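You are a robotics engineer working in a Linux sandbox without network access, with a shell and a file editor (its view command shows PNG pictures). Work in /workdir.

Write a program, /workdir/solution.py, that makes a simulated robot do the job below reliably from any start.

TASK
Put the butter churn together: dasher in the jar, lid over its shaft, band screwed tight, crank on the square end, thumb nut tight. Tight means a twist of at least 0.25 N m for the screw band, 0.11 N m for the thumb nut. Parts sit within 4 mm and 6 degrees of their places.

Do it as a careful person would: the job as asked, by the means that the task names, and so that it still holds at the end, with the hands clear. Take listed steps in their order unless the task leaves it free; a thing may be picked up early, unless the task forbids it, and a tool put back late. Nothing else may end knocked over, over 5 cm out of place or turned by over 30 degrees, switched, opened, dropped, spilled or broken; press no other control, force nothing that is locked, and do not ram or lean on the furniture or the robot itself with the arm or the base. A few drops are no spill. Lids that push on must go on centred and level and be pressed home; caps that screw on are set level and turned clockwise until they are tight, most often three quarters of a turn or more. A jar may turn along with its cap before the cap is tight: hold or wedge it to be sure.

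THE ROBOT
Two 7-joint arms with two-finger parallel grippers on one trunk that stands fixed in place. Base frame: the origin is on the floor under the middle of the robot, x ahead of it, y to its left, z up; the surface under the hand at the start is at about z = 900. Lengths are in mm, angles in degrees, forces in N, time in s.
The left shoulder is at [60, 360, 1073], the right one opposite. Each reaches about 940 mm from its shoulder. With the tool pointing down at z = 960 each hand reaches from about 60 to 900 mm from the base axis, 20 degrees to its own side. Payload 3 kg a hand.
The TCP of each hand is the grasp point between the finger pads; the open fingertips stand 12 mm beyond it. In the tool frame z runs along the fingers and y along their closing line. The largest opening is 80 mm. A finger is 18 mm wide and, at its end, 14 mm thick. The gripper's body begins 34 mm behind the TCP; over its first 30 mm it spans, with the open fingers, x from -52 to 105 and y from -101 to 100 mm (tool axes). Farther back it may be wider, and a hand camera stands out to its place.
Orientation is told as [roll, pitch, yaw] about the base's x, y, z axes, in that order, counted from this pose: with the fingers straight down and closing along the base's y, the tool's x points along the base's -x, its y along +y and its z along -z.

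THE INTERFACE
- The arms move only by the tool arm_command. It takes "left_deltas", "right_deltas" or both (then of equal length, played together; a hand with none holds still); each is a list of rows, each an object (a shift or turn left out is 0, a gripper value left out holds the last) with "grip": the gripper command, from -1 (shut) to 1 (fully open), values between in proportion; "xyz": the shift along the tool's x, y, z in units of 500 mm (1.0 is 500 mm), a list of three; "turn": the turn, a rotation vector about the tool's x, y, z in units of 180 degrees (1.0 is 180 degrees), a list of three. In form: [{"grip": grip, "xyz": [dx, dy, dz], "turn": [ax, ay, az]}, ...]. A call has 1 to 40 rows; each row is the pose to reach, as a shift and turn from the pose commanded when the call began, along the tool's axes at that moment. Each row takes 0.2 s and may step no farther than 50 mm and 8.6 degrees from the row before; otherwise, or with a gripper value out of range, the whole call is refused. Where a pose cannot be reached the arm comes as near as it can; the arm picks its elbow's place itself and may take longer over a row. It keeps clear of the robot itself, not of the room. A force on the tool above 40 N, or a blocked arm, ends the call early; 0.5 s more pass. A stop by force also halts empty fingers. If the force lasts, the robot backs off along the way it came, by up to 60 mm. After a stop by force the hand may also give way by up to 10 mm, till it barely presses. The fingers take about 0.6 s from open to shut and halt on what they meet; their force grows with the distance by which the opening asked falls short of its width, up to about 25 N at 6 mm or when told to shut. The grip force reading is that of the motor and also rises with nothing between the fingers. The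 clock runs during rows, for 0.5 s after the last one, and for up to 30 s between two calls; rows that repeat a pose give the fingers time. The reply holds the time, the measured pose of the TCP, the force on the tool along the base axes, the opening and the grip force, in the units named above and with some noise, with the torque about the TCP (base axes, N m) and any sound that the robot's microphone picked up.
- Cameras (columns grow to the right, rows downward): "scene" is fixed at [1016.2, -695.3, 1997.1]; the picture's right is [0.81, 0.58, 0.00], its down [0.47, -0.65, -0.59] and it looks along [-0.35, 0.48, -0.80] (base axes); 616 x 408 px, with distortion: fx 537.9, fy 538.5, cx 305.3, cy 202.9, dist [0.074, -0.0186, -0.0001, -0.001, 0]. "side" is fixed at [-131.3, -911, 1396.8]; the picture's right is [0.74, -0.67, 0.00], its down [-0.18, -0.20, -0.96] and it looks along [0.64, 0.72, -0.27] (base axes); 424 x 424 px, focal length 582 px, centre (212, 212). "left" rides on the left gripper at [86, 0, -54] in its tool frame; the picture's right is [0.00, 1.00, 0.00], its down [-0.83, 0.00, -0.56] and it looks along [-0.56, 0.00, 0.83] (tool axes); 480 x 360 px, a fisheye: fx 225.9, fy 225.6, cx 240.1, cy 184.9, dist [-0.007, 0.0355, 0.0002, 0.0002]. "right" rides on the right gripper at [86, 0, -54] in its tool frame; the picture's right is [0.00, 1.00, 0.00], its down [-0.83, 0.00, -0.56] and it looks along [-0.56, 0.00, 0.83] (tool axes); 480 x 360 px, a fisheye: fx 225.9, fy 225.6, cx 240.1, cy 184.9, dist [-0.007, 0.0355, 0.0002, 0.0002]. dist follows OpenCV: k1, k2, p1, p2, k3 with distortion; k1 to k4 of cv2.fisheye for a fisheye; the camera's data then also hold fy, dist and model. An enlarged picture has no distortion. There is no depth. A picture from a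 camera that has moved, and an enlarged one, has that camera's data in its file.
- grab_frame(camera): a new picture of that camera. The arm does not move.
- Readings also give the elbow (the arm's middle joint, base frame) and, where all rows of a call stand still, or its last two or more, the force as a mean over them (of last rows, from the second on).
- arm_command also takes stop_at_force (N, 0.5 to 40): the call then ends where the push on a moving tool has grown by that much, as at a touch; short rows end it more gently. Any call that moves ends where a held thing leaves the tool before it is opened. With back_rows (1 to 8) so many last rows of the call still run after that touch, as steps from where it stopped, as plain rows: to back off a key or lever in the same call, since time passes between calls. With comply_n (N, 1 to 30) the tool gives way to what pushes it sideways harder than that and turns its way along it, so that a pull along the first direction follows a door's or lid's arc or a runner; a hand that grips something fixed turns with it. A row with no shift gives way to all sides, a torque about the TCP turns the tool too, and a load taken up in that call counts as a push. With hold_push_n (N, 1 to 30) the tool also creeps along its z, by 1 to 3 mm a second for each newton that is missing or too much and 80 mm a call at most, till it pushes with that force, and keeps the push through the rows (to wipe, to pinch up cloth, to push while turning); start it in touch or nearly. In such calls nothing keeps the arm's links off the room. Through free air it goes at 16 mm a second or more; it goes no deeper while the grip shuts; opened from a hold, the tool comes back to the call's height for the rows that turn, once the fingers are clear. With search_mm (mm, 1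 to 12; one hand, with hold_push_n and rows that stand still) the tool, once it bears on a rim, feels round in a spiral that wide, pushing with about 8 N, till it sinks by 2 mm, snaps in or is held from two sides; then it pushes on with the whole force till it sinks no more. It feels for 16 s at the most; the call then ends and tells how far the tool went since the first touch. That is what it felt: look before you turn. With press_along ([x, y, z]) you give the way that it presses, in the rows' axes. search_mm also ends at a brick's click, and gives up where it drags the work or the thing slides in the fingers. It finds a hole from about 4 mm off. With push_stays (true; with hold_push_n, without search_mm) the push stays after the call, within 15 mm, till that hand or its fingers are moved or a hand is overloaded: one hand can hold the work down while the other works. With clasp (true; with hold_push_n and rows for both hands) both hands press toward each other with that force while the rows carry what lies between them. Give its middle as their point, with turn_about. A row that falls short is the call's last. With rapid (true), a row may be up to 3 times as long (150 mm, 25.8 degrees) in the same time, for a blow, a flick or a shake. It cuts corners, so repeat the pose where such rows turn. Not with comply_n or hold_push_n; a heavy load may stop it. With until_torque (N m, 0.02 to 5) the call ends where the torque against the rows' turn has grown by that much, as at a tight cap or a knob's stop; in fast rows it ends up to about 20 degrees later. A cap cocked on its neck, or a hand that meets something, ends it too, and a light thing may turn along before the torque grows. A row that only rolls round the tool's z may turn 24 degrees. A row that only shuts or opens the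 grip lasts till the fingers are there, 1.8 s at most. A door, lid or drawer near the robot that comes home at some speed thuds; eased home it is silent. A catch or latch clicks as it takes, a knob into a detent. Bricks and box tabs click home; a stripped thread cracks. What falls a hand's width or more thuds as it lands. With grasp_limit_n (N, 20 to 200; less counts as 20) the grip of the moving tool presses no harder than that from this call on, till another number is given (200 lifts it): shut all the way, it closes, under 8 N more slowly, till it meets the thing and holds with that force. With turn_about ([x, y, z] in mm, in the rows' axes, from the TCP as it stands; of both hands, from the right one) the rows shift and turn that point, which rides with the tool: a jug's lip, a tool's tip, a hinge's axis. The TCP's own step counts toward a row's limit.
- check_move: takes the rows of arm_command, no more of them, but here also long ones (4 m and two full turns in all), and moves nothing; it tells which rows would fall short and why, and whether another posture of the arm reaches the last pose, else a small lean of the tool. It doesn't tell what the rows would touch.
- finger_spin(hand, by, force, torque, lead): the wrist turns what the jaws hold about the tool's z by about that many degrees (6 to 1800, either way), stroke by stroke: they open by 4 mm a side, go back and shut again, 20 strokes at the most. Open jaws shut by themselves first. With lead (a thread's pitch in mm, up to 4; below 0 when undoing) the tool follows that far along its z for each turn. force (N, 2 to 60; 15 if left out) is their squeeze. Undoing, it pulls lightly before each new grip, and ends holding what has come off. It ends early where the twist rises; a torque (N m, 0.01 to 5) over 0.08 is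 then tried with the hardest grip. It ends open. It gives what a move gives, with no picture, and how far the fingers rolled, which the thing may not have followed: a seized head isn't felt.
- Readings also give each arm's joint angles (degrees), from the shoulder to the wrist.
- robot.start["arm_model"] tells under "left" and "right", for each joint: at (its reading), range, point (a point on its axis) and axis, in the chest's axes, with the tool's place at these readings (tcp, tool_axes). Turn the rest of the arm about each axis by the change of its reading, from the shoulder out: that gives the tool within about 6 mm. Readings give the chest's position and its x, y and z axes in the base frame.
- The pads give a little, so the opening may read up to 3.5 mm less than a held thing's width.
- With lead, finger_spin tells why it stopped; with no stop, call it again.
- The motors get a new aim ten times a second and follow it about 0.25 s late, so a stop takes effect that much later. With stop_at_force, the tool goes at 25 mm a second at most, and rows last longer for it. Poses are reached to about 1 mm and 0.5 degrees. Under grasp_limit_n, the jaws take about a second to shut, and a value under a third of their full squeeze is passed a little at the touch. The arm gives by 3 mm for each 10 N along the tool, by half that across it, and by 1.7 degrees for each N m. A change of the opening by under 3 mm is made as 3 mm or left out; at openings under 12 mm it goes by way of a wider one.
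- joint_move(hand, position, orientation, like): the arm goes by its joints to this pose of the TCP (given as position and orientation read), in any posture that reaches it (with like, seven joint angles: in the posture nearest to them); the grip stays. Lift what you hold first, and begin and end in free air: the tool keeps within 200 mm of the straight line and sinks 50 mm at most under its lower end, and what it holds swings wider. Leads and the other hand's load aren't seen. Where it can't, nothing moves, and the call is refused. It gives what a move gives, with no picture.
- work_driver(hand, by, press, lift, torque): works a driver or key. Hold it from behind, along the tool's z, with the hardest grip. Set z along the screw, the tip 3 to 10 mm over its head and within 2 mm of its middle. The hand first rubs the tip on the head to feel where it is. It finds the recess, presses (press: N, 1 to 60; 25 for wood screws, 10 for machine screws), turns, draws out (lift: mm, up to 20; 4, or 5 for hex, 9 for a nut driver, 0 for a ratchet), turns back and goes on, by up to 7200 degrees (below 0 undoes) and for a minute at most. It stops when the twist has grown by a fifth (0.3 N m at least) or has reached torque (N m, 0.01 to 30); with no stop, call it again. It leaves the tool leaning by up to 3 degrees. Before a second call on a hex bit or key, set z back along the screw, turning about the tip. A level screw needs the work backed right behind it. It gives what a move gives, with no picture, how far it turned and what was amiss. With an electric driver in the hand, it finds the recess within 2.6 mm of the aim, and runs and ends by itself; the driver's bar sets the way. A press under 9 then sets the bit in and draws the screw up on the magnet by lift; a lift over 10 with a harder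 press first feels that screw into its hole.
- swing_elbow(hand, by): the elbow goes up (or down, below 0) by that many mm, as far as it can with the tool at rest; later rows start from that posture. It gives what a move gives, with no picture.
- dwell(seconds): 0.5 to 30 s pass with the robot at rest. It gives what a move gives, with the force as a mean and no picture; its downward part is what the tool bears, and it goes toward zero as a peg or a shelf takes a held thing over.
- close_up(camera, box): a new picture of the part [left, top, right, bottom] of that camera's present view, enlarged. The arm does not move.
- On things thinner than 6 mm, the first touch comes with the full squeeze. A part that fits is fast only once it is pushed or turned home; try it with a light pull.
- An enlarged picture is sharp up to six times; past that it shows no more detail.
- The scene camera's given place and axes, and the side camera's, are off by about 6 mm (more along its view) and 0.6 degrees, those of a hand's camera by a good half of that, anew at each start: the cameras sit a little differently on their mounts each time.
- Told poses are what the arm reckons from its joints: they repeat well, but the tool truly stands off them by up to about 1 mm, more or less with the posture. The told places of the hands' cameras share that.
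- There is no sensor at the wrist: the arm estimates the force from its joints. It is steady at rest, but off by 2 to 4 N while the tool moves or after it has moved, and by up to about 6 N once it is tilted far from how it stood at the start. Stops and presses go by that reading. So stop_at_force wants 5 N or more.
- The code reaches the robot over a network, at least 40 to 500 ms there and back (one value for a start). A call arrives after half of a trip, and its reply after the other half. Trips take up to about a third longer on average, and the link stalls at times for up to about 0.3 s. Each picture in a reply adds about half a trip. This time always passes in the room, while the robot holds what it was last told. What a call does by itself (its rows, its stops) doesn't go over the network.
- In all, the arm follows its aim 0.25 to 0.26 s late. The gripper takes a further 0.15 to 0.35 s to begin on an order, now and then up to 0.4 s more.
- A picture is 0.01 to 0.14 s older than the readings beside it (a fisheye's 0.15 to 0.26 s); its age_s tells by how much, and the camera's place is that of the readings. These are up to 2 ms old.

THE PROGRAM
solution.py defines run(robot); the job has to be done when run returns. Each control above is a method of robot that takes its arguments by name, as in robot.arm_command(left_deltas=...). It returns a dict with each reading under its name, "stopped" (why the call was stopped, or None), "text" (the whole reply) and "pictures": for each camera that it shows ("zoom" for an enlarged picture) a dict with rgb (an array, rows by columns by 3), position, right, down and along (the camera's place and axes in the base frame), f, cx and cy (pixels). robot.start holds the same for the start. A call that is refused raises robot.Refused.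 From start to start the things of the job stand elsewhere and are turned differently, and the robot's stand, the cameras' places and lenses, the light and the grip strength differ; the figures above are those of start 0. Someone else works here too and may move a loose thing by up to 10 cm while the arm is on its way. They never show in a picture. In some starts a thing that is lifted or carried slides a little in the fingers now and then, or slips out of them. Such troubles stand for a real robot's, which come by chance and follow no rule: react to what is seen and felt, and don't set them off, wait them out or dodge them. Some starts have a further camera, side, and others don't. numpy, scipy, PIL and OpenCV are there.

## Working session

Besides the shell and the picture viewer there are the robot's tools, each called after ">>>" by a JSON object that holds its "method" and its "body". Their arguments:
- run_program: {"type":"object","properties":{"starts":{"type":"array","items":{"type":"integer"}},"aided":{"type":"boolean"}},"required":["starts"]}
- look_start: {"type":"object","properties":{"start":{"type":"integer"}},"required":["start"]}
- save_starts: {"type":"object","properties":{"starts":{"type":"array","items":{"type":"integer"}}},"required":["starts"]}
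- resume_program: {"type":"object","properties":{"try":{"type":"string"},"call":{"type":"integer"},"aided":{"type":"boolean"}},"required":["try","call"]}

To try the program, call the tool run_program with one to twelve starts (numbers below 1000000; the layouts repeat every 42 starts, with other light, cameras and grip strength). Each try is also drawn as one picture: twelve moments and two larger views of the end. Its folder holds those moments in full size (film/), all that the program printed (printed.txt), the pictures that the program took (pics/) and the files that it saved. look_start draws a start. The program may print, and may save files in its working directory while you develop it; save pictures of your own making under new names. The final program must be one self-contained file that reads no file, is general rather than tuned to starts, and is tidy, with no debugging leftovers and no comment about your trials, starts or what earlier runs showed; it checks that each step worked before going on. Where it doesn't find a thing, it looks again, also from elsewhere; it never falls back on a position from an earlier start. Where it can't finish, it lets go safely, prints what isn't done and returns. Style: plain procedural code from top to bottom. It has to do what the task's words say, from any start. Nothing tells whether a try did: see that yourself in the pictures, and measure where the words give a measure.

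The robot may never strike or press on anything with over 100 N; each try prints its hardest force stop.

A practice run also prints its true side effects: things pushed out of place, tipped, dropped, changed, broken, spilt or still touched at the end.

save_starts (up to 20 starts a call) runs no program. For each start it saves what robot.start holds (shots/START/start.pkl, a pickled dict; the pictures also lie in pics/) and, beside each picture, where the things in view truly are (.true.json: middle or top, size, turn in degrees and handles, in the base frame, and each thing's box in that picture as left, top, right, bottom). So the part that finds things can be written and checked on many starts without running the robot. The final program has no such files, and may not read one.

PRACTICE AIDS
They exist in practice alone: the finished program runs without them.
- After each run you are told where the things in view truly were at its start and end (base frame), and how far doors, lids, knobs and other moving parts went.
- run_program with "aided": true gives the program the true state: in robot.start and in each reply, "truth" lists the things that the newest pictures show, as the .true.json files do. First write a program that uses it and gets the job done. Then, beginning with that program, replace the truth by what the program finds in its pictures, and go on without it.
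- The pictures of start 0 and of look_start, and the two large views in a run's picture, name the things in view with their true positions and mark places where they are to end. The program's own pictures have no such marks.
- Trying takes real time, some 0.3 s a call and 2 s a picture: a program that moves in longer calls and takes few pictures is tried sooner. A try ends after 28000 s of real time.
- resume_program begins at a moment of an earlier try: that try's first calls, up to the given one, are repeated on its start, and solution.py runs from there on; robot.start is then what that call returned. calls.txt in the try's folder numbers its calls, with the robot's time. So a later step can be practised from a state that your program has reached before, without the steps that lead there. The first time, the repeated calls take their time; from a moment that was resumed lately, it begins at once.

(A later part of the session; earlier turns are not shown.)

```bash
cd /workdir/dev && cat job.py dev.py
```

```text
# ---------------------------------------------------------------- finding and measuring the parts

# Where the left hand looks the counter over from, as x, y, yaw and lean; the right hand mirrors it.
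SURVEY = [(480, 160, 0, 0), (450, 380, 0, 0), (660, 380, 0, 0), (660, 160, 0, 0),
          (700, 330, -110, -15), (760, 340, -175, -30), (790, 135, -190, -30), (590, 170, -190, -30)]

# The least edge score at which a part counts as found from afar.
FOUND = {'jar': 0.3, 'dasher': 0.42, 'lid': 0.5, 'band': 0.5, 'crank': 0.45, 'nut': 0.4}

# What is looked at to aim a part, in the frame of the part that guides it.
SHAFT = TIP + [('round', 0, 0, 5.05, 148, 172.2, 'ts')]
SIGHTS = {'dasher': SHAPES['jar'], 'lid': SHAFT, 'band': SHAPES['lid'],
          'crank': TIP + [('round', 0, 0, 5.05, 170, 172.2, 't')], 'nut': TIP[:2] + [('round', 0, 0, 10, 173, 187, 'ts')]}

# A part that stops less than this far over its seat has nothing else to rest on.
SLACK = {'dasher': 10, 'lid': 2.8, 'band': 3, 'crank': 4, 'nut': 3}


class Setback(Exception):
    """A step did not go as meant."""


def go(hand, targets, opening=None, **options):
    if not move(hand, targets, opening, **options):
        raise Setback('the %s hand did not get there (%s)' % (hand, STATE['read']['stopped'] or 'out of reach'))


def enter(hand, corners, opening=None, **options):
    """Move through corners by which the hand can back out again."""
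    for corner in corners:
        STATE['trails'].setdefault(hand, []).append(corner)
    go(hand, corners, opening, **options)


def park(hand):
    """Back out the way the hand came, and bring the arm to its easy posture at the parking place."""
    move(hand, STATE['trails'].pop(hand, [])[::-1] + [pose_of(PARKED[hand])])
    if abs(reading(hand, 'joint angles') - EASY_POSTURE).max() > 20:
        act('joint_move', hand=hand, position=PARKED[hand][:3].tolist(), orientation=[0.0, 0.0, PARKED[hand][3]], like=EASY_POSTURE)
        STATE['aims'].pop(hand, None)
    STATE['postures'][hand] = reading(hand, 'joint angles')


def move_churn(name, T):
    """Note a new pose of one of the churn's parts; the others keep to its axis."""
    for other in ['jar'] + STATE['fitted']:
        STATE['parts'][other] = pose(np.r_[T[:2, 3], STATE['parts'][other][2, 3]], STATE['parts'][other][:3, :3])
    STATE['parts'][name] = T


def churn_shape():
    """The round parts of the churn as far as it is put together, in the jar's frame."""
    pieces = {'dasher': SHAFT[:2] + SHAFT[3:], 'crank': SHAPES['crank'][:1]}
    jar = STATE['parts']['jar'][2, 3] if STATE['fitted'] else 0
    return SHAPES['jar'] + [piece for name in STATE['fitted'] for piece in raised_shape(pieces.get(name, SHAPES[name]), STATE['parts'][name][2, 3] - jar)]


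def look_over_counter(height):
    """Views of the counter from both hands as they sweep over it at this height."""
    views = []
    for x, y, yaw, lean in SURVEY:
        move_hands({hand: pose_of([x, s * y, STATE['floor'] + height, s * yaw, lean, 0]) for hand, s in zip(HANDS, (1, -1))}, 40, rest=2)
        for hand in HANDS:
            if not STATE['calibrated'].get(hand):
                STATE['calibrated'][hand] = calibrate(hand) > 0.7
            views.append(hand_view(hand, act('grab_frame', camera=hand)['pictures'][hand]))
            keep(views[-1], hand, 'survey')  # dev
    move_hands({hand: pose_of(PARKED[hand]) for hand in HANDS})
    for hand in HANDS:
        park(hand)
    return views


def survey():
    """Find the jar, the loose parts and whatever else stands about. What is not found is looked for again from elsewhere."""
    views = []
    for height in (300, 270):
        views += look_over_counter(height)
        map_counter(views[-16:])
        before = [np.r_[STATE['parts']['jar'][:2, 3], STATE['floor']]] if STATE['parts'] else []
        found = {name: find(views, name, SHAPES[name]) for name in SEATS if name not in STATE['fitted']}
        found['jar'] = find(views, 'jar', churn_shape(), before)
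        missing = [name for name, (_, score) in found.items() if score < FOUND[name]]
        note('survey', *['%s %.0f,%.0f %.2f' % (name, T[0, 3], T[1, 3], score) for name, (T, score) in found.items()])  # dev
        if not missing:
            break
    if 'jar' in missing:
        raise Setback('the jar was not found')
    STATE['parts'] = {name: STATE['parts'][name] for name in STATE['fitted']}
    STATE['parts'].update({name: T for name, (T, _) in found.items() if name not in missing})
    move_churn('jar', found['jar'][0])
    STATE['clutter'] = clutter_around(STATE['parts'])


def look_at(hand, shape, T, border=10.0):
    return zoom(hand, apply(T, outline(shape, np.array([0.0, 200, 300]), 4)[0]), border)


def behind(view, names):
    """The view, with what these parts hide left out."""
    hoop = [('round', 29.4 * np.cos(a), 29.4 * np.sin(a), 4.7, 0, 16.3, '') for a in np.radians(range(0, 360, 10))]
    return dict(view, blockers=view['blockers'] + [(hoop if name == 'band' else SHAPES[name], STATE['parts'][name]) for name in names])


def locate(views, shape, T, reach, turns=0, tilt=0.0):
    """Fit a shape that stands within so many mm and degrees of T. Returns its pose and how well the views bear it out."""
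    poses = np.array([T @ pose(R=spin('z', a)) for a in np.arange(-turns, turns + 1, 5)])
    for grain, span in [(2, reach)] * (reach > 6) + [(1, min(reach, 6)), (0.4, 1.6)]:
        poses[:, :3, 3] = T[:3, 3]
        T = search(views, shape, poses, grid([span, span, 0], grain), grain)[0]
    T, support = fit(views, shape, T, np.array([3, 3, 1, tilt, tilt, 5 * (turns > 0)]), 1.0 if np.ptp(surface(shape)[:, 0]) < 15 else 2.0)
    return T, min(support, 1.4 * fit(views[-1:], shape, T, np.zeros(6))[1])


def measure_held():
    """Find how the held part now sits in the fingers; it may have slid or swung between them."""
    hand, name, G = STATE['held']
    shape, T, twist = SHAPES[name], tool(hand), name in ('crank', 'dasher')
    views = [look_at(hand, piece, T @ G, 12) for piece in ([TIP, paddle(True) + paddle(False)] if name == 'dasher' else [shape])]
    up = (T @ G)[:3, 2]
    axes = np.c_[unit(np.cross(T[:3, 1], up)), T[:3, 1], up]
    still = fit(views, shape, T @ G, np.array([0.3, 0.2, 0.3, 0.3, 0.6, 1.5 * twist]), 1.0 + (name == 'dasher'), axes=axes)[0]
    slid = search(views, shape, [T @ pose(R=spin('y', a)) @ G for a in range(-24, 25, 2)], grid([6, 0, 14], 1) @ axes.T, 1)[0]
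    slid = fit(views, shape, slid, np.array([1.5, 0.2, 2, 0.5, 2, 4 * twist]), axes=axes)[0]
    scores = [search(views, shape, P, np.zeros((1, 3)), 0.5)[1] for P in (still, slid)]
    note('held', name, *[(gap(T @ G, P).reshape(2, 3) @ axes).ravel().round(1) for P in (still, slid)], np.array(scores))  # dev
    STATE['parts'][name] = slid if scores[1] > 1.03 * scores[0] else still
    STATE['held'] = (hand, name, inv(T) @ STATE['parts'][name])


# ---------------------------------------------------------------- taking and placing


def grip(hand, name, width):
    if not width - 4.5 < jaws(hand, 0) < width + 2:
        raise Setback('the %s is not between the fingers as it should be' % name)
    note('grip', name, reading(hand, 'grip_width'), reading(hand, 'grip_force'))  # dev


def take(name, plan):
    """Come down on a part, aiming anew on the way, and grip it."""
    hand, P = plan['hand'], STATE['parts'][name]
    hold, start = pose_of(plan['hold']), pose_of(plan['start'])
    place, way_out = inv(P) @ hold, start[:3, 3] - hold[:3, 3]
    enter(hand, [pose_of(lifted(hand, plan['start'][None], STATE['floor'] + CRUISE)[0]), start], opening_for(plan['grip'][3]), rest=1)
    views, turns = [], 10 * (name in ('crank', 'dasher'))
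    for share, reach in ((1, 12), (0.35, 3), (0, 2)):
        if share < 1:
            hold = P @ place if name == 'crank' else pose(hold[:3, 3] + P[:3, 3] - STATE['parts'][name][:3, 3], hold[:3, :3])
            STATE['parts'][name] = P
            go(hand, nudged(hold, np.r_[share * way_out, 0, 0, 0]), step=5, stop_at_force=9)
        views = views[-1:] + [look_at(hand, SHAPES[name], P, reach + 8)]
        P, support = locate(views, SHAPES[name], P, reach, turns)
        note('see', name, P, support)  # dev
        if support < 0.55:
            raise Setback('the %s is not where it was' % name)
    STATE['trails'][hand][-1] = nudged(hold, np.r_[way_out, 0, 0, 0])
    grip(hand, name, plan['grip'][3])
    G = inv(tool(hand)) @ P
    G[1, 3] -= apply(G, plan['grip'][:3])[1]
    STATE['held'] = (hand, name, G)


def lower(hand, seat, entry, drift=np.zeros(3)):
    """Feel down to the tool pose seat, slowly where the part enters. Returns the height over seat at which it stops.

    The hand comes down beside seat by drift and takes that up over the last 30 mm.
    """
    height = np.inf
    for _ in range(4):
        heights = [tool(hand)[2, 3] - seat[2, 3]]
        while heights[-1] > -4:
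            heights.append(heights[-1] - (5 if 12 < heights[-1] < entry - 28 else 1.6))
        rows = [nudged(seat, np.r_[drift * np.clip((z - 8) / 22, 0, 1) + [0, 0, z], 0, 0, 0]) for z in heights[1:]]
        all(send({hand: rows[k:k + 40]}, stop_at_force=6) for k in range(0, len(rows), 40))
        before, height = height, tool(hand)[2, 3] - seat[2, 3]
        note('lower', round(height, 1), reading(hand, 'force'), reading(hand, 'grip_width'))  # dev
        if reading(hand, 'grip_width') < 4:
            raise Setback('the part slipped out of the fingers')
        if height < 2 or height > before - 1:
            break
    return height


def let_go(hand, width):
    jaws(hand, opening_for(width))
    STATE['held'] = None


def set_down(name, plan):
    """Stand the held part on the counter."""
    hand = plan['hand']
    go(hand, raised(plan['goal'] @ inv(STATE['held'][2]), 25), step=20, rest=1)
    measure_held()
    seat = plan['goal'] @ inv(STATE['held'][2])
    go(hand, raised(seat, 14), step=5)
    if lower(hand, seat, 0) > 6:
        raise Setback('something is in the way of the %s' % name)
    let_go(hand, plan['grip'][3])
    STATE['parts'][name] = plan['goal']


def aim_at_seat(name, plan):
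    """Look at the held part and its guide from two sides and from straight above. Returns the tool pose at the seat."""
    hand, (guide, entry, seat) = plan['hand'], SEATS[name]
    views, goal = [], plan['goal']
    for back, side, height in [(45, 40, entry + 30), (45, -40, entry + 30), (0, 0, entry + 10)] + [(0, 0, 20)] * (name == 'band'):
        target = goal @ inv(STATE['held'][2])
        aside = side * target[:3, 1] - back * unit(target[:3, 0] * [1, 1, 0])
        go(hand, nudged(target, np.r_[aside + [0, 0, height - seat], 0, 0, 0]), step=20, rest=1)
        if side >= 0:
            measure_held()
        STATE['parts'][name] = tool(hand) @ STATE['held'][2]
        views.append(behind(look_at(hand, SIGHTS[name], STATE['parts'][guide], 6 if not side else 36 if name == 'lid' else 16), [name]))
        if side <= 0:
            turns = 45 * (name in ('lid', 'crank')) if side else 5 * (name == 'crank')
            T, support = locate(views, SIGHTS[name], STATE['parts'][guide], 12 if side else 1, turns)
            note('see', guide, T, support)  # dev
            if support < 0.5:
                raise Setback('the churn is not where it was')
            move_churn(guide, T)
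            twist = (yaw_of(T) - yaw_of(goal) + 45) % 90 - 45 if name == 'crank' else 0
            goal = pose(raised(T, seat)[:3, 3], spin('z', twist) @ goal[:3, :3])
    return goal @ inv(STATE['held'][2]), views


def check_seat(name, hand, seat):
    """Rise from a part that was let go of, and see that it sits at its height and level."""
    guide, entry, height = SEATS[name]
    expected, views = STATE['parts'][name], []
    shape = SHAFT if name == 'dasher' else SHAPES[name]
    over = raised(seat, 40 if name in ('dasher', 'crank', 'nut') else entry - height + 10)
    for T in (over, look_pose(over)):
        go(hand, T, step=20, rest=1)
        views.append(behind(look_at(hand, shape, expected), STATE['fitted']))
    T, support = locate(views, shape, expected, 4, 10 * (name in ('dasher', 'crank')), 0 if name in ('dasher', 'nut') else 4)
    over_guide = T[2, 3] - STATE['parts'][guide][2, 3] - height
    note('seated', name, T, support, 'over %.1f' % over_guide)  # dev
    if support < 0.5 or over_guide > SLACK[name] or tilt_of(T) > (11 if name == 'crank' else 5):
        raise Setback('the %s does not sit right' % name)
    STATE['fitted'].append(name)
    move_churn(name, pose(T[:3, 3], spin('z', yaw_of(T))))


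def fit_on(name, plan):
    """Bring the held part down onto its seat on the churn and let go."""
    hand, (guide, entry, height) = plan['hand'], SEATS[name]
    for attempt in range(3):
        seat, views = aim_at_seat(name, plan)
        drift = np.zeros(3)
        if name == 'lid':
            mouth, support = locate(views[:2], SHAPES['jar'][:2], STATE['parts']['jar'], 4)
            note('see', 'jar', mouth, support)  # dev
            drift = np.clip(STATE['parts'][guide][:3, 3] - mouth[:3, 3], -3, 3) * [1, 1, 0]
            seat = nudged(seat, np.r_[-drift, 0, 0, 0])
        if lower(hand, seat, entry - height, drift) < SLACK[name]:
            break
        go(hand, raised(tool(hand), entry - height + 12 - (tool(hand)[2, 3] - seat[2, 3])), step=10)
    else:
        raise Setback('the %s does not go down onto its seat' % name)
    STATE['parts'][name] = tool(hand) @ STATE['held'][2]
    let_go(hand, plan['grip'][3])
    check_seat(name, hand, tool(hand))


def carry(name, plan):
    """Carry the held part to where the plan takes it, and leave it there."""
    hand = plan['hand']
    go(hand, STATE['trails'].pop(hand, [])[-1:] + [pose_of(plan['high']), pose_of(plan['near'])], step=30)
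    STATE['trails'][hand] = [pose_of(plan['near'])]
    (set_down if plan.get('relay') else fit_on)(name, plan)
    park(hand)


def run_errand(name):
    """Take a loose part and fit it, or stand it where it can better be taken from."""
    if name not in STATE['parts']:
        raise Setback('the %s was not found' % name)
    plan = plan_errand(name, [way for grip in GRIPS[name] for hand in HANDS for way in ways_to_take(name, grip, hand)])
    if not plan:
        raise Setback('there is no clear way to take the %s' % name)
    note('PLAN', name, plan['hand'], 'relay' * ('relay' in plan), round(plan['cost']), plan['hold'][:5].round(), plan['seat'][:5].round(), np.round(plan['dbg']))  # dev
    STATE['failed'].append(plan['hold'])
    take(name, plan)
    carry(name, plan)
    STATE['failed'].pop()


# ---------------------------------------------------------------- screwing tight


def pressing(hand, force):
    return {'hold_push_n': force, 'press_along': (-tool(hand)[2, :3]).tolist()} if force else {}


def stroke(name, arc, yaw, span, push=0, **options):
    """Grip the band or the nut at this yaw, turn it clockwise, let go and swing back.

    Returns the twist at the end of the turn, which is infinite where a rising twist cut it short.
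    """
    hand, width, first = arc['hand'], GRIPS[name][0][3], stroke_pose(name, yaw, arc['lean'])
    go(hand, first, step=10)
    grip(hand, name, width)
    centre = STATE['parts'][name][:3, 3]
    rows = [turned(first, centre, -a) for a in np.linspace(0, span, max(int(span / 7.9) + 2, 9))[1:]]
    whole = send({hand: [first] * (3 if push else 0) + rows}, **pressing(hand, push), **options)
    note('stroke', round(span), whole, gap(first, tool(hand))[[0, 1, 2, 5]], reading(hand, 'force'), reading(hand, 'moment')[2], rel(name), reading(HANDS[hand == 'left'], 'force'))  # dev
    twist = reading(hand, 'moment')[2] if whole else np.inf
    jaws(hand, min(80, width + 13))
    done = gap(tool(hand), first)[5]
    if not send({hand: [turned(first, centre, -a) for a in np.linspace(done, 0, int(abs(done) / 7.9) + 2)] + [first]}):
        raise Setback('the %s hand does not swing back' % hand)
    return twist


def follow_churn(hand, name):
    """Measure the band or the nut anew. Returns by how many degrees the dasher or the crank has turned clockwise."""
    pointer, shape, period, cover = ('dasher', SIGHTS['crank'], 90, ['lid', 'dasher']) if name == 'band' else ('crank', SHAPES['crank'], 360, [])
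    before = yaw_of(STATE['parts'][pointer])
    view = look_at(hand, SHAPES[name] + raised_shape(TIP, -131) * (name == 'band'), STATE['parts'][name], 10 if name == 'band' else 60)
    T, support = locate([behind(view, cover)], SHAPES[name], STATE['parts'][name], 5)
    if support < 0.4:
        raise Setback('the %s is not where it was' % name)
    move_churn(name, T)
    STATE['parts'][pointer], support2 = locate([behind(view, ['nut'] * (name == 'nut'))], shape, STATE['parts'][pointer], 3 if name == 'band' else 1, period // 2)
    note('follow', name, T, support, STATE['parts'][pointer], support2)  # dev
    return (before - yaw_of(STATE['parts'][pointer]) + 15) % period - 15


def come_to_turn(name):
    """Bring one hand down around the band or the nut. Returns its arc and the hold for the other hand."""
    pair = plan_turning(name)
    if not pair:
        raise Setback('there is no room to turn the %s' % name)
    arc = pair[0]
    note('PLAN turn', name, arc['hand'], arc['lean'], arc['yaw'], arc['span'], pair[1]['azimuth'], pair[1]['lean'], pair[1]['lead'])  # dev
    enter(arc['hand'], [pose_of(arc['high']), raised(stroke_pose(name, arc['yaw'], arc['lean']), 70)], opening_for(GRIPS[name][0][3]))
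    for height in (25, 0):
        go(arc['hand'], raised(stroke_pose(name, arc['yaw'], arc['lean']), height), step=5, stop_at_force=9)
        follow_churn(arc['hand'], name)
    return pair


def tighten_band():
    """Run the band down until the jar turns along, and tighten it while the other hand wedges the jar.

    The dasher stands in the jar: its square end shows when the jar turns, and a push on its tip holds the jar down.
    """
    arc, hold = come_to_turn('band')
    hand, helper, yaw = arc['hand'], hold['hand'], hold['azimuth'] + hold['lead']
    for _ in range(1000 // arc['span']):
        stroke('band', arc, arc['yaw'], arc['span'], 10)
        if follow_churn(hand, 'band') > 15 and STATE['parts']['band'][2, 3] < STATE['parts']['lid'][2, 3] - 6:
            break
    else:
        raise Setback('the band does not run down')
    go(hand, stroke_pose('band', yaw, arc['lean']))
    over = raised(hold_pose('band', hold['azimuth'], hold['lean']), 5)
    enter(helper, [pose_of(hold['high']), over @ pose([0, 0, -85]), over], 0)
    twists = []
    while sum(twist > 0.33 for twist in twists) < 2 and len(twists) < 8:
        if not twists or reading(helper, 'force')[2] < 22:
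            send({helper: [commanded(helper)] * 10}, push_stays=True, **pressing(helper, 30))
            note('press', gap(over, tool(helper))[:3], reading(helper, 'force'))  # dev
        twists.append(stroke('band', arc, yaw, 12))
    park(helper)
    follow_churn(hand, 'band')
    park(hand)
    if max(twists) < 0.33:
        raise Setback('the band does not get tight')


def tighten_nut():
    """Run the nut down until the crank turns along, bring the knob round to the other hand, and tighten while that holds it."""
    arc, hold = come_to_turn('nut')
    hand, helper = arc['hand'], hold['hand']
    span, down = arc['span'], False
    for _ in range(3600 // span):
        stroke('nut', arc, arc['yaw'], span, 9)
        down |= follow_churn(hand, 'nut') > 20
        to_go = (yaw_of(STATE['parts']['crank']) - hold['azimuth'] + 10) % 360 - 10
        if down and to_go < 10:
            break
        span = min(arc['span'], to_go) if down else span
    else:
        raise Setback('the nut does not run down')
    yaw = hold['azimuth'] + to_go + hold['lead']
    go(hand, stroke_pose('nut', yaw, arc['lean']))
    knob = hold_pose('nut', hold['azimuth'] + to_go, hold['lean'])
    enter(helper, [pose_of(hold['high']), knob @ pose([0, 0, -85])], 40)
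    go(helper, knob, step=5, stop_at_force=9)
    stops = 0
    for count in range(16):
        go(helper, knob, 21)
        stops = stops + 1 if np.isinf(stroke('nut', arc, yaw, 30, until_torque=0.3 if count < 10 else 0.22)) else 0
        if stops == 3:
            break
    jaws(helper, 40)
    park(helper)
    park(hand)
    if stops < 3:
        raise Setback('the nut does not get tight')


# ---------------------------------------------------------------- the job


def recover():
    """After a setback: stand down what is held, withdraw both hands and look the counter over again."""
    if STATE['held'] and reading(STATE['held'][0], 'grip_width') > 4:
        hand, name, G = STATE['held']
        move(hand, STATE['trails'].pop(hand, [])[::-1], step=20)
        STATE['parts'][name], here = tool(hand) @ G, stance_of(hand, tool(hand))
        plan = plan_relay(name, [{'hand': hand, 'grip': GRIPS[name][0], 'cost': 0, 'start': here, 'hold': here, 'q': reading(hand, 'joint angles')}])
        if plan:
            carry(name, plan)
    STATE['held'] = None
    for hand in HANDS:
        jaws(hand, min(80, reading(hand, 'grip_width') + 20))
        park(hand)
    tell()  # dev
    survey()


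def assemble():
    for name in SEATS:
        for attempt in range(4):
            try:
                while name not in STATE['fitted']:
                    run_errand(name)
                    checkpoint(name)  # dev
                if name in ('band', 'nut') and name not in STATE.setdefault('tight', []):
                    (tighten_band if name == 'band' else tighten_nut)()
                    STATE['tight'].append(name)
                    checkpoint(name + '_tight')  # dev
                    if STATE.get('stop'): return  # dev
                break
            except Setback as why:
                note('SETBACK', why)  # dev
                if name in STATE['fitted'] or 'not found' in str(why): return tell()  # dev
                recover()
        else:
            return
    tell()  # dev


def run(robot):
    begin(robot)
    survey()
    checkpoint('survey')  # dev
    assemble()

import pickle, types
np.set_printoptions(suppress=True, linewidth=250, precision=2)
LOG = []
def note(*a):
    out = []
    for x in a:
        if isinstance(x, np.ndarray) and x.shape == (4, 4): x = '(%.1f %.1f %.1f y%.1f t%.1f)' % (*x[:3, 3], yaw_of(x), tilt_of(x))
        elif isinstance(x, (float, np.floating)) or (isinstance(x, np.ndarray) and x.ndim == 0): x = '%.2f' % x
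        out.append(str(x))
    line = '%d c%d v%d ' % (STATE['read']['time_s'], STATE.get('calls', 0), STATE.get('n', 0)) + ' '.join(out)
    with open('log.txt', 'a') as f: f.write(line + '\n')
    if a[0] in ('SETBACK', 'SOUND'): print(line)
def heard(reply):
    STATE['calls'] = STATE.get('calls', 0) + 1
    for t in reply.get('truth') or []:
        if t['name'] != 'lid': STATE.setdefault('truth', {})[t['name'].split()[-1]] = t
    for l in reply['text'].split('\n'):
        if 'out of reach' in l: note('REACH', l[:400], reply['left_joint angles'], reply['right_joint angles'])
        if any(w in l.lower() for w in ('sound', 'thud', 'crack', 'click', 'microphone', 'heard')): note('SOUND', l[:150])
def rel(name):
    T = STATE.get('truth', {}); a = {'band': 'jar', 'nut': 'crank'}[name]
    return '' if name not in T or a not in T else 'rel %.0f %s %.0f' % ((T[name]['yaw'] - T[a]['yaw']) % 360, a, T[a]['yaw'])
def tell():
    act('grab_frame', camera='scene'); T = STATE.get('truth', {})
    note('TRUTH', ' '.join(f"{k}{[int(x) for x in T[k]['centre']]}y{T[k]['yaw']:.0f}t{T[k]['tilt']}" for k in SHAPES if k in T))
def keep(v, hand, name='z'):
    STATE['n'] = STATE.get('n', 0) + 1
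    pickle.dump(dict(v, tool=tool(hand), tone=None, hand=hand, width=float(reading(hand, 'grip_width')), parts=dict(STATE['parts']), held=STATE['held']), open('v%03d_%s.pkl' % (STATE['n'], name), 'wb'))
    return v
def checkpoint(name):
    note('CHECKPOINT', name)
    pickle.dump({k: v for k, v in STATE.items() if k != 'robot'}, open('state_%s.pkl' % name, 'wb'))
_act = act
def act(control, **arguments):
    reply = _act(control, **arguments)
    if control not in ('close_up', 'grab_frame', 'check_move'):
        with open('joints.txt', 'a') as f:
            for h in HANDS:
                if h + '_deltas' in arguments or arguments.get('hand') == h:
                    f.write('c%d %s %s %s\n' % (STATE['calls'], h, stance_of(h, tool(h)).round(1).tolist(), list(reply[h + '_joint angles'])))
    return reply
```

```bash
cd /workdir/dev && cat arm.py motion.py scene.py
```

```text
# ---------------------------------------------------------------- the arms' geometry
# A stance is a tool pose written as x, y, z, yaw, lean, roll. With a positive lean the camera's side of the hand dips.


def pose_of(stances):
    stances = np.asarray(stances, float)
    T = np.zeros(stances.shape[:-1] + (4, 4))
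    turn = Rotation.from_euler('ZYX', stances[..., 3:].reshape(-1, 3) * [1, -1, 1], degrees=True).as_matrix()
    T[..., :3, :3], T[..., :3, 3], T[..., 3, 3] = (turn @ DOWN).reshape(T[..., :3, :3].shape), stances[..., :3], 1
    return T


def stance_of(hand, T):
    """The stance of a tool pose, with the yaw counted the way the wrist can turn."""
    angles = Rotation.from_matrix((T[..., :3, :3] @ DOWN).reshape(-1, 3, 3)).as_euler('ZYX', degrees=True) * [1, -1, 1]
    stances = np.concatenate([T[..., :3, 3], angles.reshape(T.shape[:-2] + (3,))], -1)
    middle = bearing(hand, stances) + (45 if hand == 'right' else -45)
    stances[..., 3] = (stances[..., 3] - middle + 180) % 360 - 180 + middle
    return stances


def shoulder(hand):
    return apply(STATE['chest'], STATE['arms'][hand]['point'][0])


def bearing(hand, points):
    way = np.asarray(points)[..., :2] - shoulder(hand)[:2]
    return np.degrees(np.arctan2(way[..., 1], way[..., 0]))


def links(hand, q):
    """For rows of joint angles: the tool's axes and place, and a point on each joint with its axis."""
    arm = STATE['arms'][hand]
    R, p = np.tile(STATE['chest'][:3, :3], (len(q), 1, 1)), STATE['chest'][:3, 3]
    points, axes = [], []
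    for axis, point, angle in zip(unit(np.array(arm['axis'])), np.array(arm['point']), np.radians(q - arm['at']).T):
        points.append(R @ point + p), axes.append(R @ axis)
        R = R @ Rotation.from_rotvec(angle[:, None] * axis).as_matrix()
        p = points[-1] - R @ point
    return R @ np.array(arm['tool_axes']).T, R @ arm['tcp'] + p, np.stack(points, 1), np.stack(axes, 1)


def follow(hand, q, routes):
    """Play routes of stances through from the joint angles q, as the arm would.

    Returns the joint angles at each stance and the ease up to there: the least distance in degrees from a joint's end,
    from the stretched arm and from a swinging shoulder. It is negative where the arm would fall short.
    """
    low, high = np.array(STATE['arms'][hand]['range']).T + np.array([[0, 0, 0, 30, 0, 0, 0], [0] * 7])
    q = np.tile(q, (len(routes), 1)) if np.ndim(q) == 1 else np.array(q, float)
    ease, angles, eases = np.full(len(q), 99.0), [], []
    for a, b in zip(routes.swapaxes(0, 1), routes.swapaxes(0, 1)[1:]):
        count = int((abs(b - a) / [30, 30, 30, 9, 6, 6]).max()) + 1
        for share in np.r_[np.arange(1, count + 1) / count, 1]:
            T = pose_of(a + share * (b - a))
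            R, p, points, axes = links(hand, q)
            miss = np.c_[(T[:, :3, 3] - p) / 1000, Rotation.from_matrix(T[:, :3, :3] @ R.swapaxes(1, 2)).as_rotvec()]
            J = np.concatenate([np.cross(axes, p[:, None] - points) / 1000, axes], 2)
            step = np.degrees(J @ np.linalg.solve(J.swapaxes(1, 2) @ J + 1e-5 * np.eye(6), miss[..., None]))[..., 0]
            q = q + np.clip(step, -40, 40)
            ease = np.minimum(ease, np.minimum(np.minimum(q - low, high - q).min(1), 2 * (30 - abs(step).max(1))))
        angles.append(q), eases.append(ease)
    return np.stack(angles, 1), np.stack(eases, 1)


# ---------------------------------------------------------------- moving and looking


def act(control, **arguments):
    reply = getattr(STATE['robot'], control)(**arguments)
    if 'left_position' in reply:
        STATE['read'] = reply
    heard(reply)  # dev
    return reply


def reading(hand, what):
    return np.array(STATE['read'][hand + '_' + what], float)


def tool(hand):
    return pose(reading(hand, 'position'), spin('xyz', reading(hand, 'orientation')) @ DOWN)


def commanded(hand):
    return STATE['aims'].setdefault(hand, (tool(hand), 0))[0]


def send(paths, opening=None, **options):
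    """One call that takes each hand through its tool poses. Keeps track of the commanded poses, from which rows count."""
    deltas = {}
    for hand, poses in paths.items():
        steps = [gap(np.eye(4), inv(commanded(hand)) @ T) for T in poses]
        grip = {} if opening is None else {'grip': float(np.clip(opening / 40 - 1, -1, 1))}
        deltas[hand + '_deltas'] = [dict(grip, xyz=(d[:3] / 500).tolist(), turn=(d[3:] / 180).tolist()) for d in steps]
    reply = act('arm_command', **deltas, **options)
    arrived = not reply['stopped'] and 'out of reach' not in reply['text']
    for hand, poses in paths.items():
        miss, count = gap(poses[-1], tool(hand)), STATE['aims'].pop(hand)[1]
        if arrived and 'hold_push_n' not in options and np.linalg.norm(miss[:3]) < 2.5 and np.linalg.norm(miss[3:]) < 1.3:
            STATE['aims'][hand] = (nudged(poses[-1], miss / (count + 1)), min(count + 1, 6))
    return arrived


def rows_through(hand, targets, step):
    """The stances of the rows that lead from the commanded pose through the targets."""
    corners = stance_of(hand, np.array([commanded(hand)] + list(np.reshape(targets, (-1, 4, 4)))))
    rows = []
    for a, b in zip(corners, corners[1:]):
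        turn = np.hypot(b[3] - a[3], np.linalg.norm(b[4:] - a[4:])) + 0.7 * abs(b[5] - a[5])
        count = int(max(np.linalg.norm(b[:3] - a[:3]) / step, turn / 8.0)) + 1
        rows += [a + (b - a) * k / count for k in range(1, count + 1)]
    return rows


def move_hands(targets, opening=None, step=45.0, rest=0, **options):
    """Take each hand through one or more tool poses in straight lines. Tells whether they got there."""
    rows = {hand: rows_through(hand, goals, step) for hand, goals in targets.items()}
    total = max(map(len, rows.values())) + rest
    rows = {hand: np.array(own + own[-1:] * (total - len(own))) for hand, own in rows.items()}
    done = 0
    while done < total:
        swing = np.max([abs(own[done:, 3:] - own[done, 3:]).sum(1) for own in rows.values()], 0)
        count = min(40, np.argmax(np.r_[swing, 999] > 165))
        if not send({hand: pose_of(own[done:done + count]) for hand, own in rows.items()}, opening, **options):
            return False
        done += count
    return True


def move(hand, targets, opening=None, step=45.0, rest=0, **options):
    return move_hands({hand: targets}, opening, step, rest, **options)


def jaws(hand, opening, **options):
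    """Drive the fingers to this opening and return the width they then have."""
    act('arm_command', **{hand + '_deltas': [{'grip': float(np.clip(opening / 40 - 1, -1, 1))}]}, **options)
    return float(reading(hand, 'grip_width'))


def turned(T, centre, degrees, rise=0.0):
    """T turned about the upright line through centre."""
    return pose(np.add(centre, [0, 0, rise]), spin('z', degrees)) @ pose(-np.asarray(centre)) @ T


def hand_view(hand, picture):
    return make_view(picture, tool(hand) @ STATE['cameras'][hand], [(gripper_shape(reading(hand, 'grip_width')), tool(hand))])


def zoom(hand, points, border=10.0):
    """An enlarged view of these points and so many mm around them from this hand's camera."""
    lens = dict(STATE['lenses'][hand], T=tool(hand) @ STATE['cameras'][hand])
    size = np.array(lens['rgb'].shape[1::-1])
    uv = np.clip(project(lens, points), 0, size)
    half = np.clip(np.ptp(uv, axis=0).max() / 2 + border * pixels_per_mm(lens, points.mean(0)), 40, 170)
    middle = np.clip((uv.min(0) + uv.max(0)) / 2, half, size - half)
    box = np.r_[middle - half, middle + half].round().astype(int).tolist()
    return keep(hand_view(hand, act('close_up', camera=hand, box=box)['pictures']['zoom']), hand)  # dev
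    return hand_view(hand, act('close_up', camera=hand, box=box)['pictures']['zoom'])


def calibrate(hand):
    """Find how the hand's camera sits on its mount, from where it sees the fingers."""
    view = dict(zoom(hand, apply(tool(hand), [[0, 0, -3]]), 46), T=STATE['cameras'][hand], blockers=[])
    shape = finger_edges(reading(hand, 'grip_width'))
    T = search([view], shape, np.eye(4), grid([9, 9, 9], 1), 1)[0]
    T, support = fit([view], shape, T, np.array([4, 4, 4, 0.3, 0.3, 0.3]), prior=np.eye(4), step=0.6)
    STATE['cameras'][hand] = inv(T) @ view['T']
    return support


def begin(robot):
    STATE.clear()
    STATE.update(robot=robot, read=robot.start, arms=robot.start['arm_model'], floor=901.0, held=None, fitted=[], failed=[],
                 chest=pose(robot.start['chest position'], np.array(robot.start['chest axes']).T),
                 aims={}, trails={}, postures={}, parts={}, lenses={}, cameras={}, calibrated={})
    for hand in HANDS:
        picture = robot.start['pictures'][hand]
        u, _, v = np.linalg.svd(np.array([picture['right'], picture['down'], picture['along']]).T)
        STATE['lenses'][hand] = make_view(picture, pose(picture['position'], u @ v))
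        STATE['cameras'][hand] = inv(tool(hand)) @ STATE['lenses'][hand]['T']


# ---------------------------------------------------------------- the counter and what stands on it

CELL = 4.0
CORNER = np.array([320.0, -640.0])
CELLS = (200, 320)
LAYERS = 28

# What a part looks like from afar: rings of one colour, each as (colour, radius, height).
MARKS = {
    'jar': [('edge', 29.3, 150), ('edge', 46, 112), ('edge', 30, 141), ('bare', 62, 0)],
    'dasher': [('gold', 0, 20), ('gold', 0, 60), ('gold', 0, 112), ('gold', 0, 150), ('bare', 36, 150), ('bare', 50, 0)],
    'lid': [('red', 4, 20), ('pale', 23, 6), ('bare', 46, 0)],
    'band': [('gold', 30, 14), ('bare', 9, 0), ('bare', 52, 0)],
    'crank': [('red', 4, 6), ('bare', 26, 0)],
    'nut': [('gold', 4, 6), ('bare', 24, 0), ('bare', 12, 60)],
}


def cell_points(height, stride=1):
    x, y = np.meshgrid(*(c + CELL * np.arange(0, n, stride) for c, n in zip(CORNER, CELLS)), indexing='ij')
    return np.stack([x, y, np.full(x.shape, STATE['floor'] + height)], -1)


def above(value, limit, width):
    return 0.5 + 0.5 * np.tanh((value - limit) / width)


def open_pixels(view):
    """Which pixels of a fisheye picture show the room, rather than the hand or what it holds."""
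    h, w = view['rgb'].shape[:2]
    uv = np.stack(np.meshgrid(np.arange(1.0, w, 3), np.arange(1.0, h, 3)), -1).reshape(-1, 2)
    flat = (uv - view['c']) / view['f']
    angle = np.linspace(0, 1.5, 100)
    angle = np.interp(np.linalg.norm(flat, axis=1), bent(angle, view['dist']), angle)[:, None]
    clear = unblocked(view, apply(view['T'], 400 * np.c_[unit(flat) * np.sin(angle), np.cos(angle)])) & in_picture(view, uv)
    return cv2.resize(ndimage.minimum_filter(clear.reshape(h // 3, w // 3), 3).astype(np.float32), (w, h))


def colours(view):
    """For each pixel: whether it shows the room, and how much it is of the bare counter, of brass or wood, red, pale, on an edge."""
    if 'colours' not in view:
        shown, rgb = open_pixels(view), cv2.GaussianBlur(view['rgb'].astype(np.float32), (0, 0), 0.6)
        uv = project(view, cell_points(0, 3)[13:])
        ground = sample(rgb, uv[sample(shown, uv) > 0.5])
        ground = np.median(ground[ground.sum(1) <= np.percentile(ground.sum(1), 50)], 0)
        r, g, b = np.moveaxis(np.log((rgb + 8) / (ground + 8)), 2, 0)
        gold, red = above(g - b, 0.08, 0.08) * above(g, 0.45, 0.25), above(r - g, 0.35, 0.15) * above(r, 0.45, 0.25)
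        plain = (1 - gold) * (1 - red)
        maps = {'shown': 1, 'bare': plain * above(-g, -0.85, 0.2), 'gold': gold, 'red': red, 'pale': plain * above(g, 0.6, 0.4),
                'edge': above(ndimage.gaussian_gradient_magnitude(view['tone'].mean(2), 0.8), 0.035, 0.025)}
        maps['clear'] = ndimage.minimum_filter(maps['bare'], 3) > 0.75
        view['colours'] = {name: (shown * values).astype(np.float32) for name, values in maps.items()}
    return view['colours']


def colour_sums(views, names, points):
    """For each of these colours, its sum over the views at these points."""
    pixels = [project(view, points) for view in views]
    return [sum(sample(colours(view)[name], uv) for view, uv in zip(views, pixels)) for name in names]


def likely_places(views, name):
    """For each cell, how well the colours around it agree with this part standing there."""
    score = np.ones(CELLS)
    for colour, radius, height in MARKS[name]:
        total, shown = colour_sums(views, (colour, 'shown'), cell_points(height))
        steps = np.arange(-int(radius / CELL) - 1, int(radius / CELL) + 2)
        ring = np.maximum(1 - abs(np.hypot(*np.meshgrid(steps, steps)) - radius / CELL), 0)
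        score *= cv2.filter2D(total, -1, ring / ring.sum()) / (cv2.filter2D(shown, -1, ring / ring.sum()) + 0.3)
    return score


def on_map(cells, points):
    """The values that a map of the counter has under these points."""
    return sample(cells.astype(np.float32), ((points[..., :2] - CORNER) / CELL)[..., ::-1])


def map_counter(views):
    """Find where the counter is and what space over it is taken.

    Space is free where the bare counter is seen through it. The rest is taken where it hides counter that is known
    to be bare, or where it reaches all the way down.
    """
    bare, gold, red, shown = colour_sums(views, ('bare', 'gold', 'red', 'shown'), cell_points(0))
    patches = ndimage.label(ndimage.binary_opening(gold + red < 0.3 * shown - 0.4, iterations=4))[0]
    counter = np.maximum.accumulate(patches == np.bincount(patches[patches > 0]).argmax(), 0)
    STATE['counter'] = cv2.morphologyEx(counter.astype(np.uint8), cv2.MORPH_CLOSE, np.ones((1, 45))) > 0
    bare = ndimage.binary_erosion((bare > 0.5 * shown + 0.5) & STATE['counter'])
    points = np.stack([cell_points(2 * CELL * (k + 1), 2) for k in range(LAYERS)], 2)
    clear, hiding, shown = np.zeros((3,) + points.shape[:-1])
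    for view in views:
        eye, uv = view['T'][:3, 3], project(view, points)
        behind = eye + (points - eye) * (STATE['floor'] - eye[2]) / (points[..., 2:] - eye[2])
        clear += sample(colours(view)['clear'], uv)
        shown += sample(colours(view)['shown'], uv)
        hiding += (sample(colours(view)['shown'] - colours(view)['bare'], uv) > 0.6) * on_map(bare, behind)
    unseen = (clear < 0.7) & STATE['counter'][::2, ::2, None]
    lumps = ndimage.label(np.minimum.accumulate(unseen, 2) | (unseen & (hiding > 2.5)), np.ones((3, 3, 3)))[0]
    sure = (lumps > 0) & (np.bincount(lumps.ravel())[lumps] > 15)
    STATE['taken'] = ndimage.binary_dilation(sure, iterations=14, mask=(clear < 0.3 + 0.12 * shown) & ((shown > 7.5) | (hiding > 2.5)))


def find(views, name, shape, also=()):
    """Where the views show this part standing, among the likeliest places and those given: its pose and its score."""
    likely = likely_places(views, name) * (ndimage.distance_transform_edt(STATE['counter']) > 3)
    peaks = np.argsort(-(likely * (likely == ndimage.maximum_filter(likely, 9))).ravel())[:6]
    found = []
    for place in list(cell_points(0).reshape(-1, 3)[peaks]) + list(also):
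        near = [view for view in views if sample(colours(view)['shown'], project(view, place[None]))[0] > 0.5]
        near = sorted(near, key=lambda view: np.linalg.norm(view['T'][:3, 3] - place))[:6]
        turns = range(0, {'crank': 360, 'dasher': 90}.get(name, 1), 12)
        T = search(near, shape, [pose(place, spin('z', a)) for a in turns], grid([12, 12, 0], 3), 3)[0]
        found.append(search(near, shape, [T @ pose(R=spin('z', a)) for a in (-5, 0, 5)], grid([3, 3, 0], 1), 1))
    return max(found, key=lambda f: f[1] * (on_map(ndimage.maximum_filter(likely, 5), f[0][None, :3, 3])[0] + 0.01) ** 0.25)


def clutter_around(parts):
    """The taken space that is not that of these parts, as points."""
    points = np.stack([cell_points(2 * CELL * (k + 1), 2) for k in range(LAYERS)], 2)
    own = cKDTree(np.vstack([apply(P, surface(SHAPES[name], 6)) for name, P in parts.items()]))
    distance = np.zeros(STATE['taken'].shape)
    distance[STATE['taken']] = own.query(points[STATE['taken']])[0]
    lumps, count = ndimage.label(distance > 20, np.ones((3, 3, 3)))
    apart = np.r_[0, ndimage.maximum(distance, lumps, np.arange(1, count + 1))] > 60
    return points[apart[lumps]]
```

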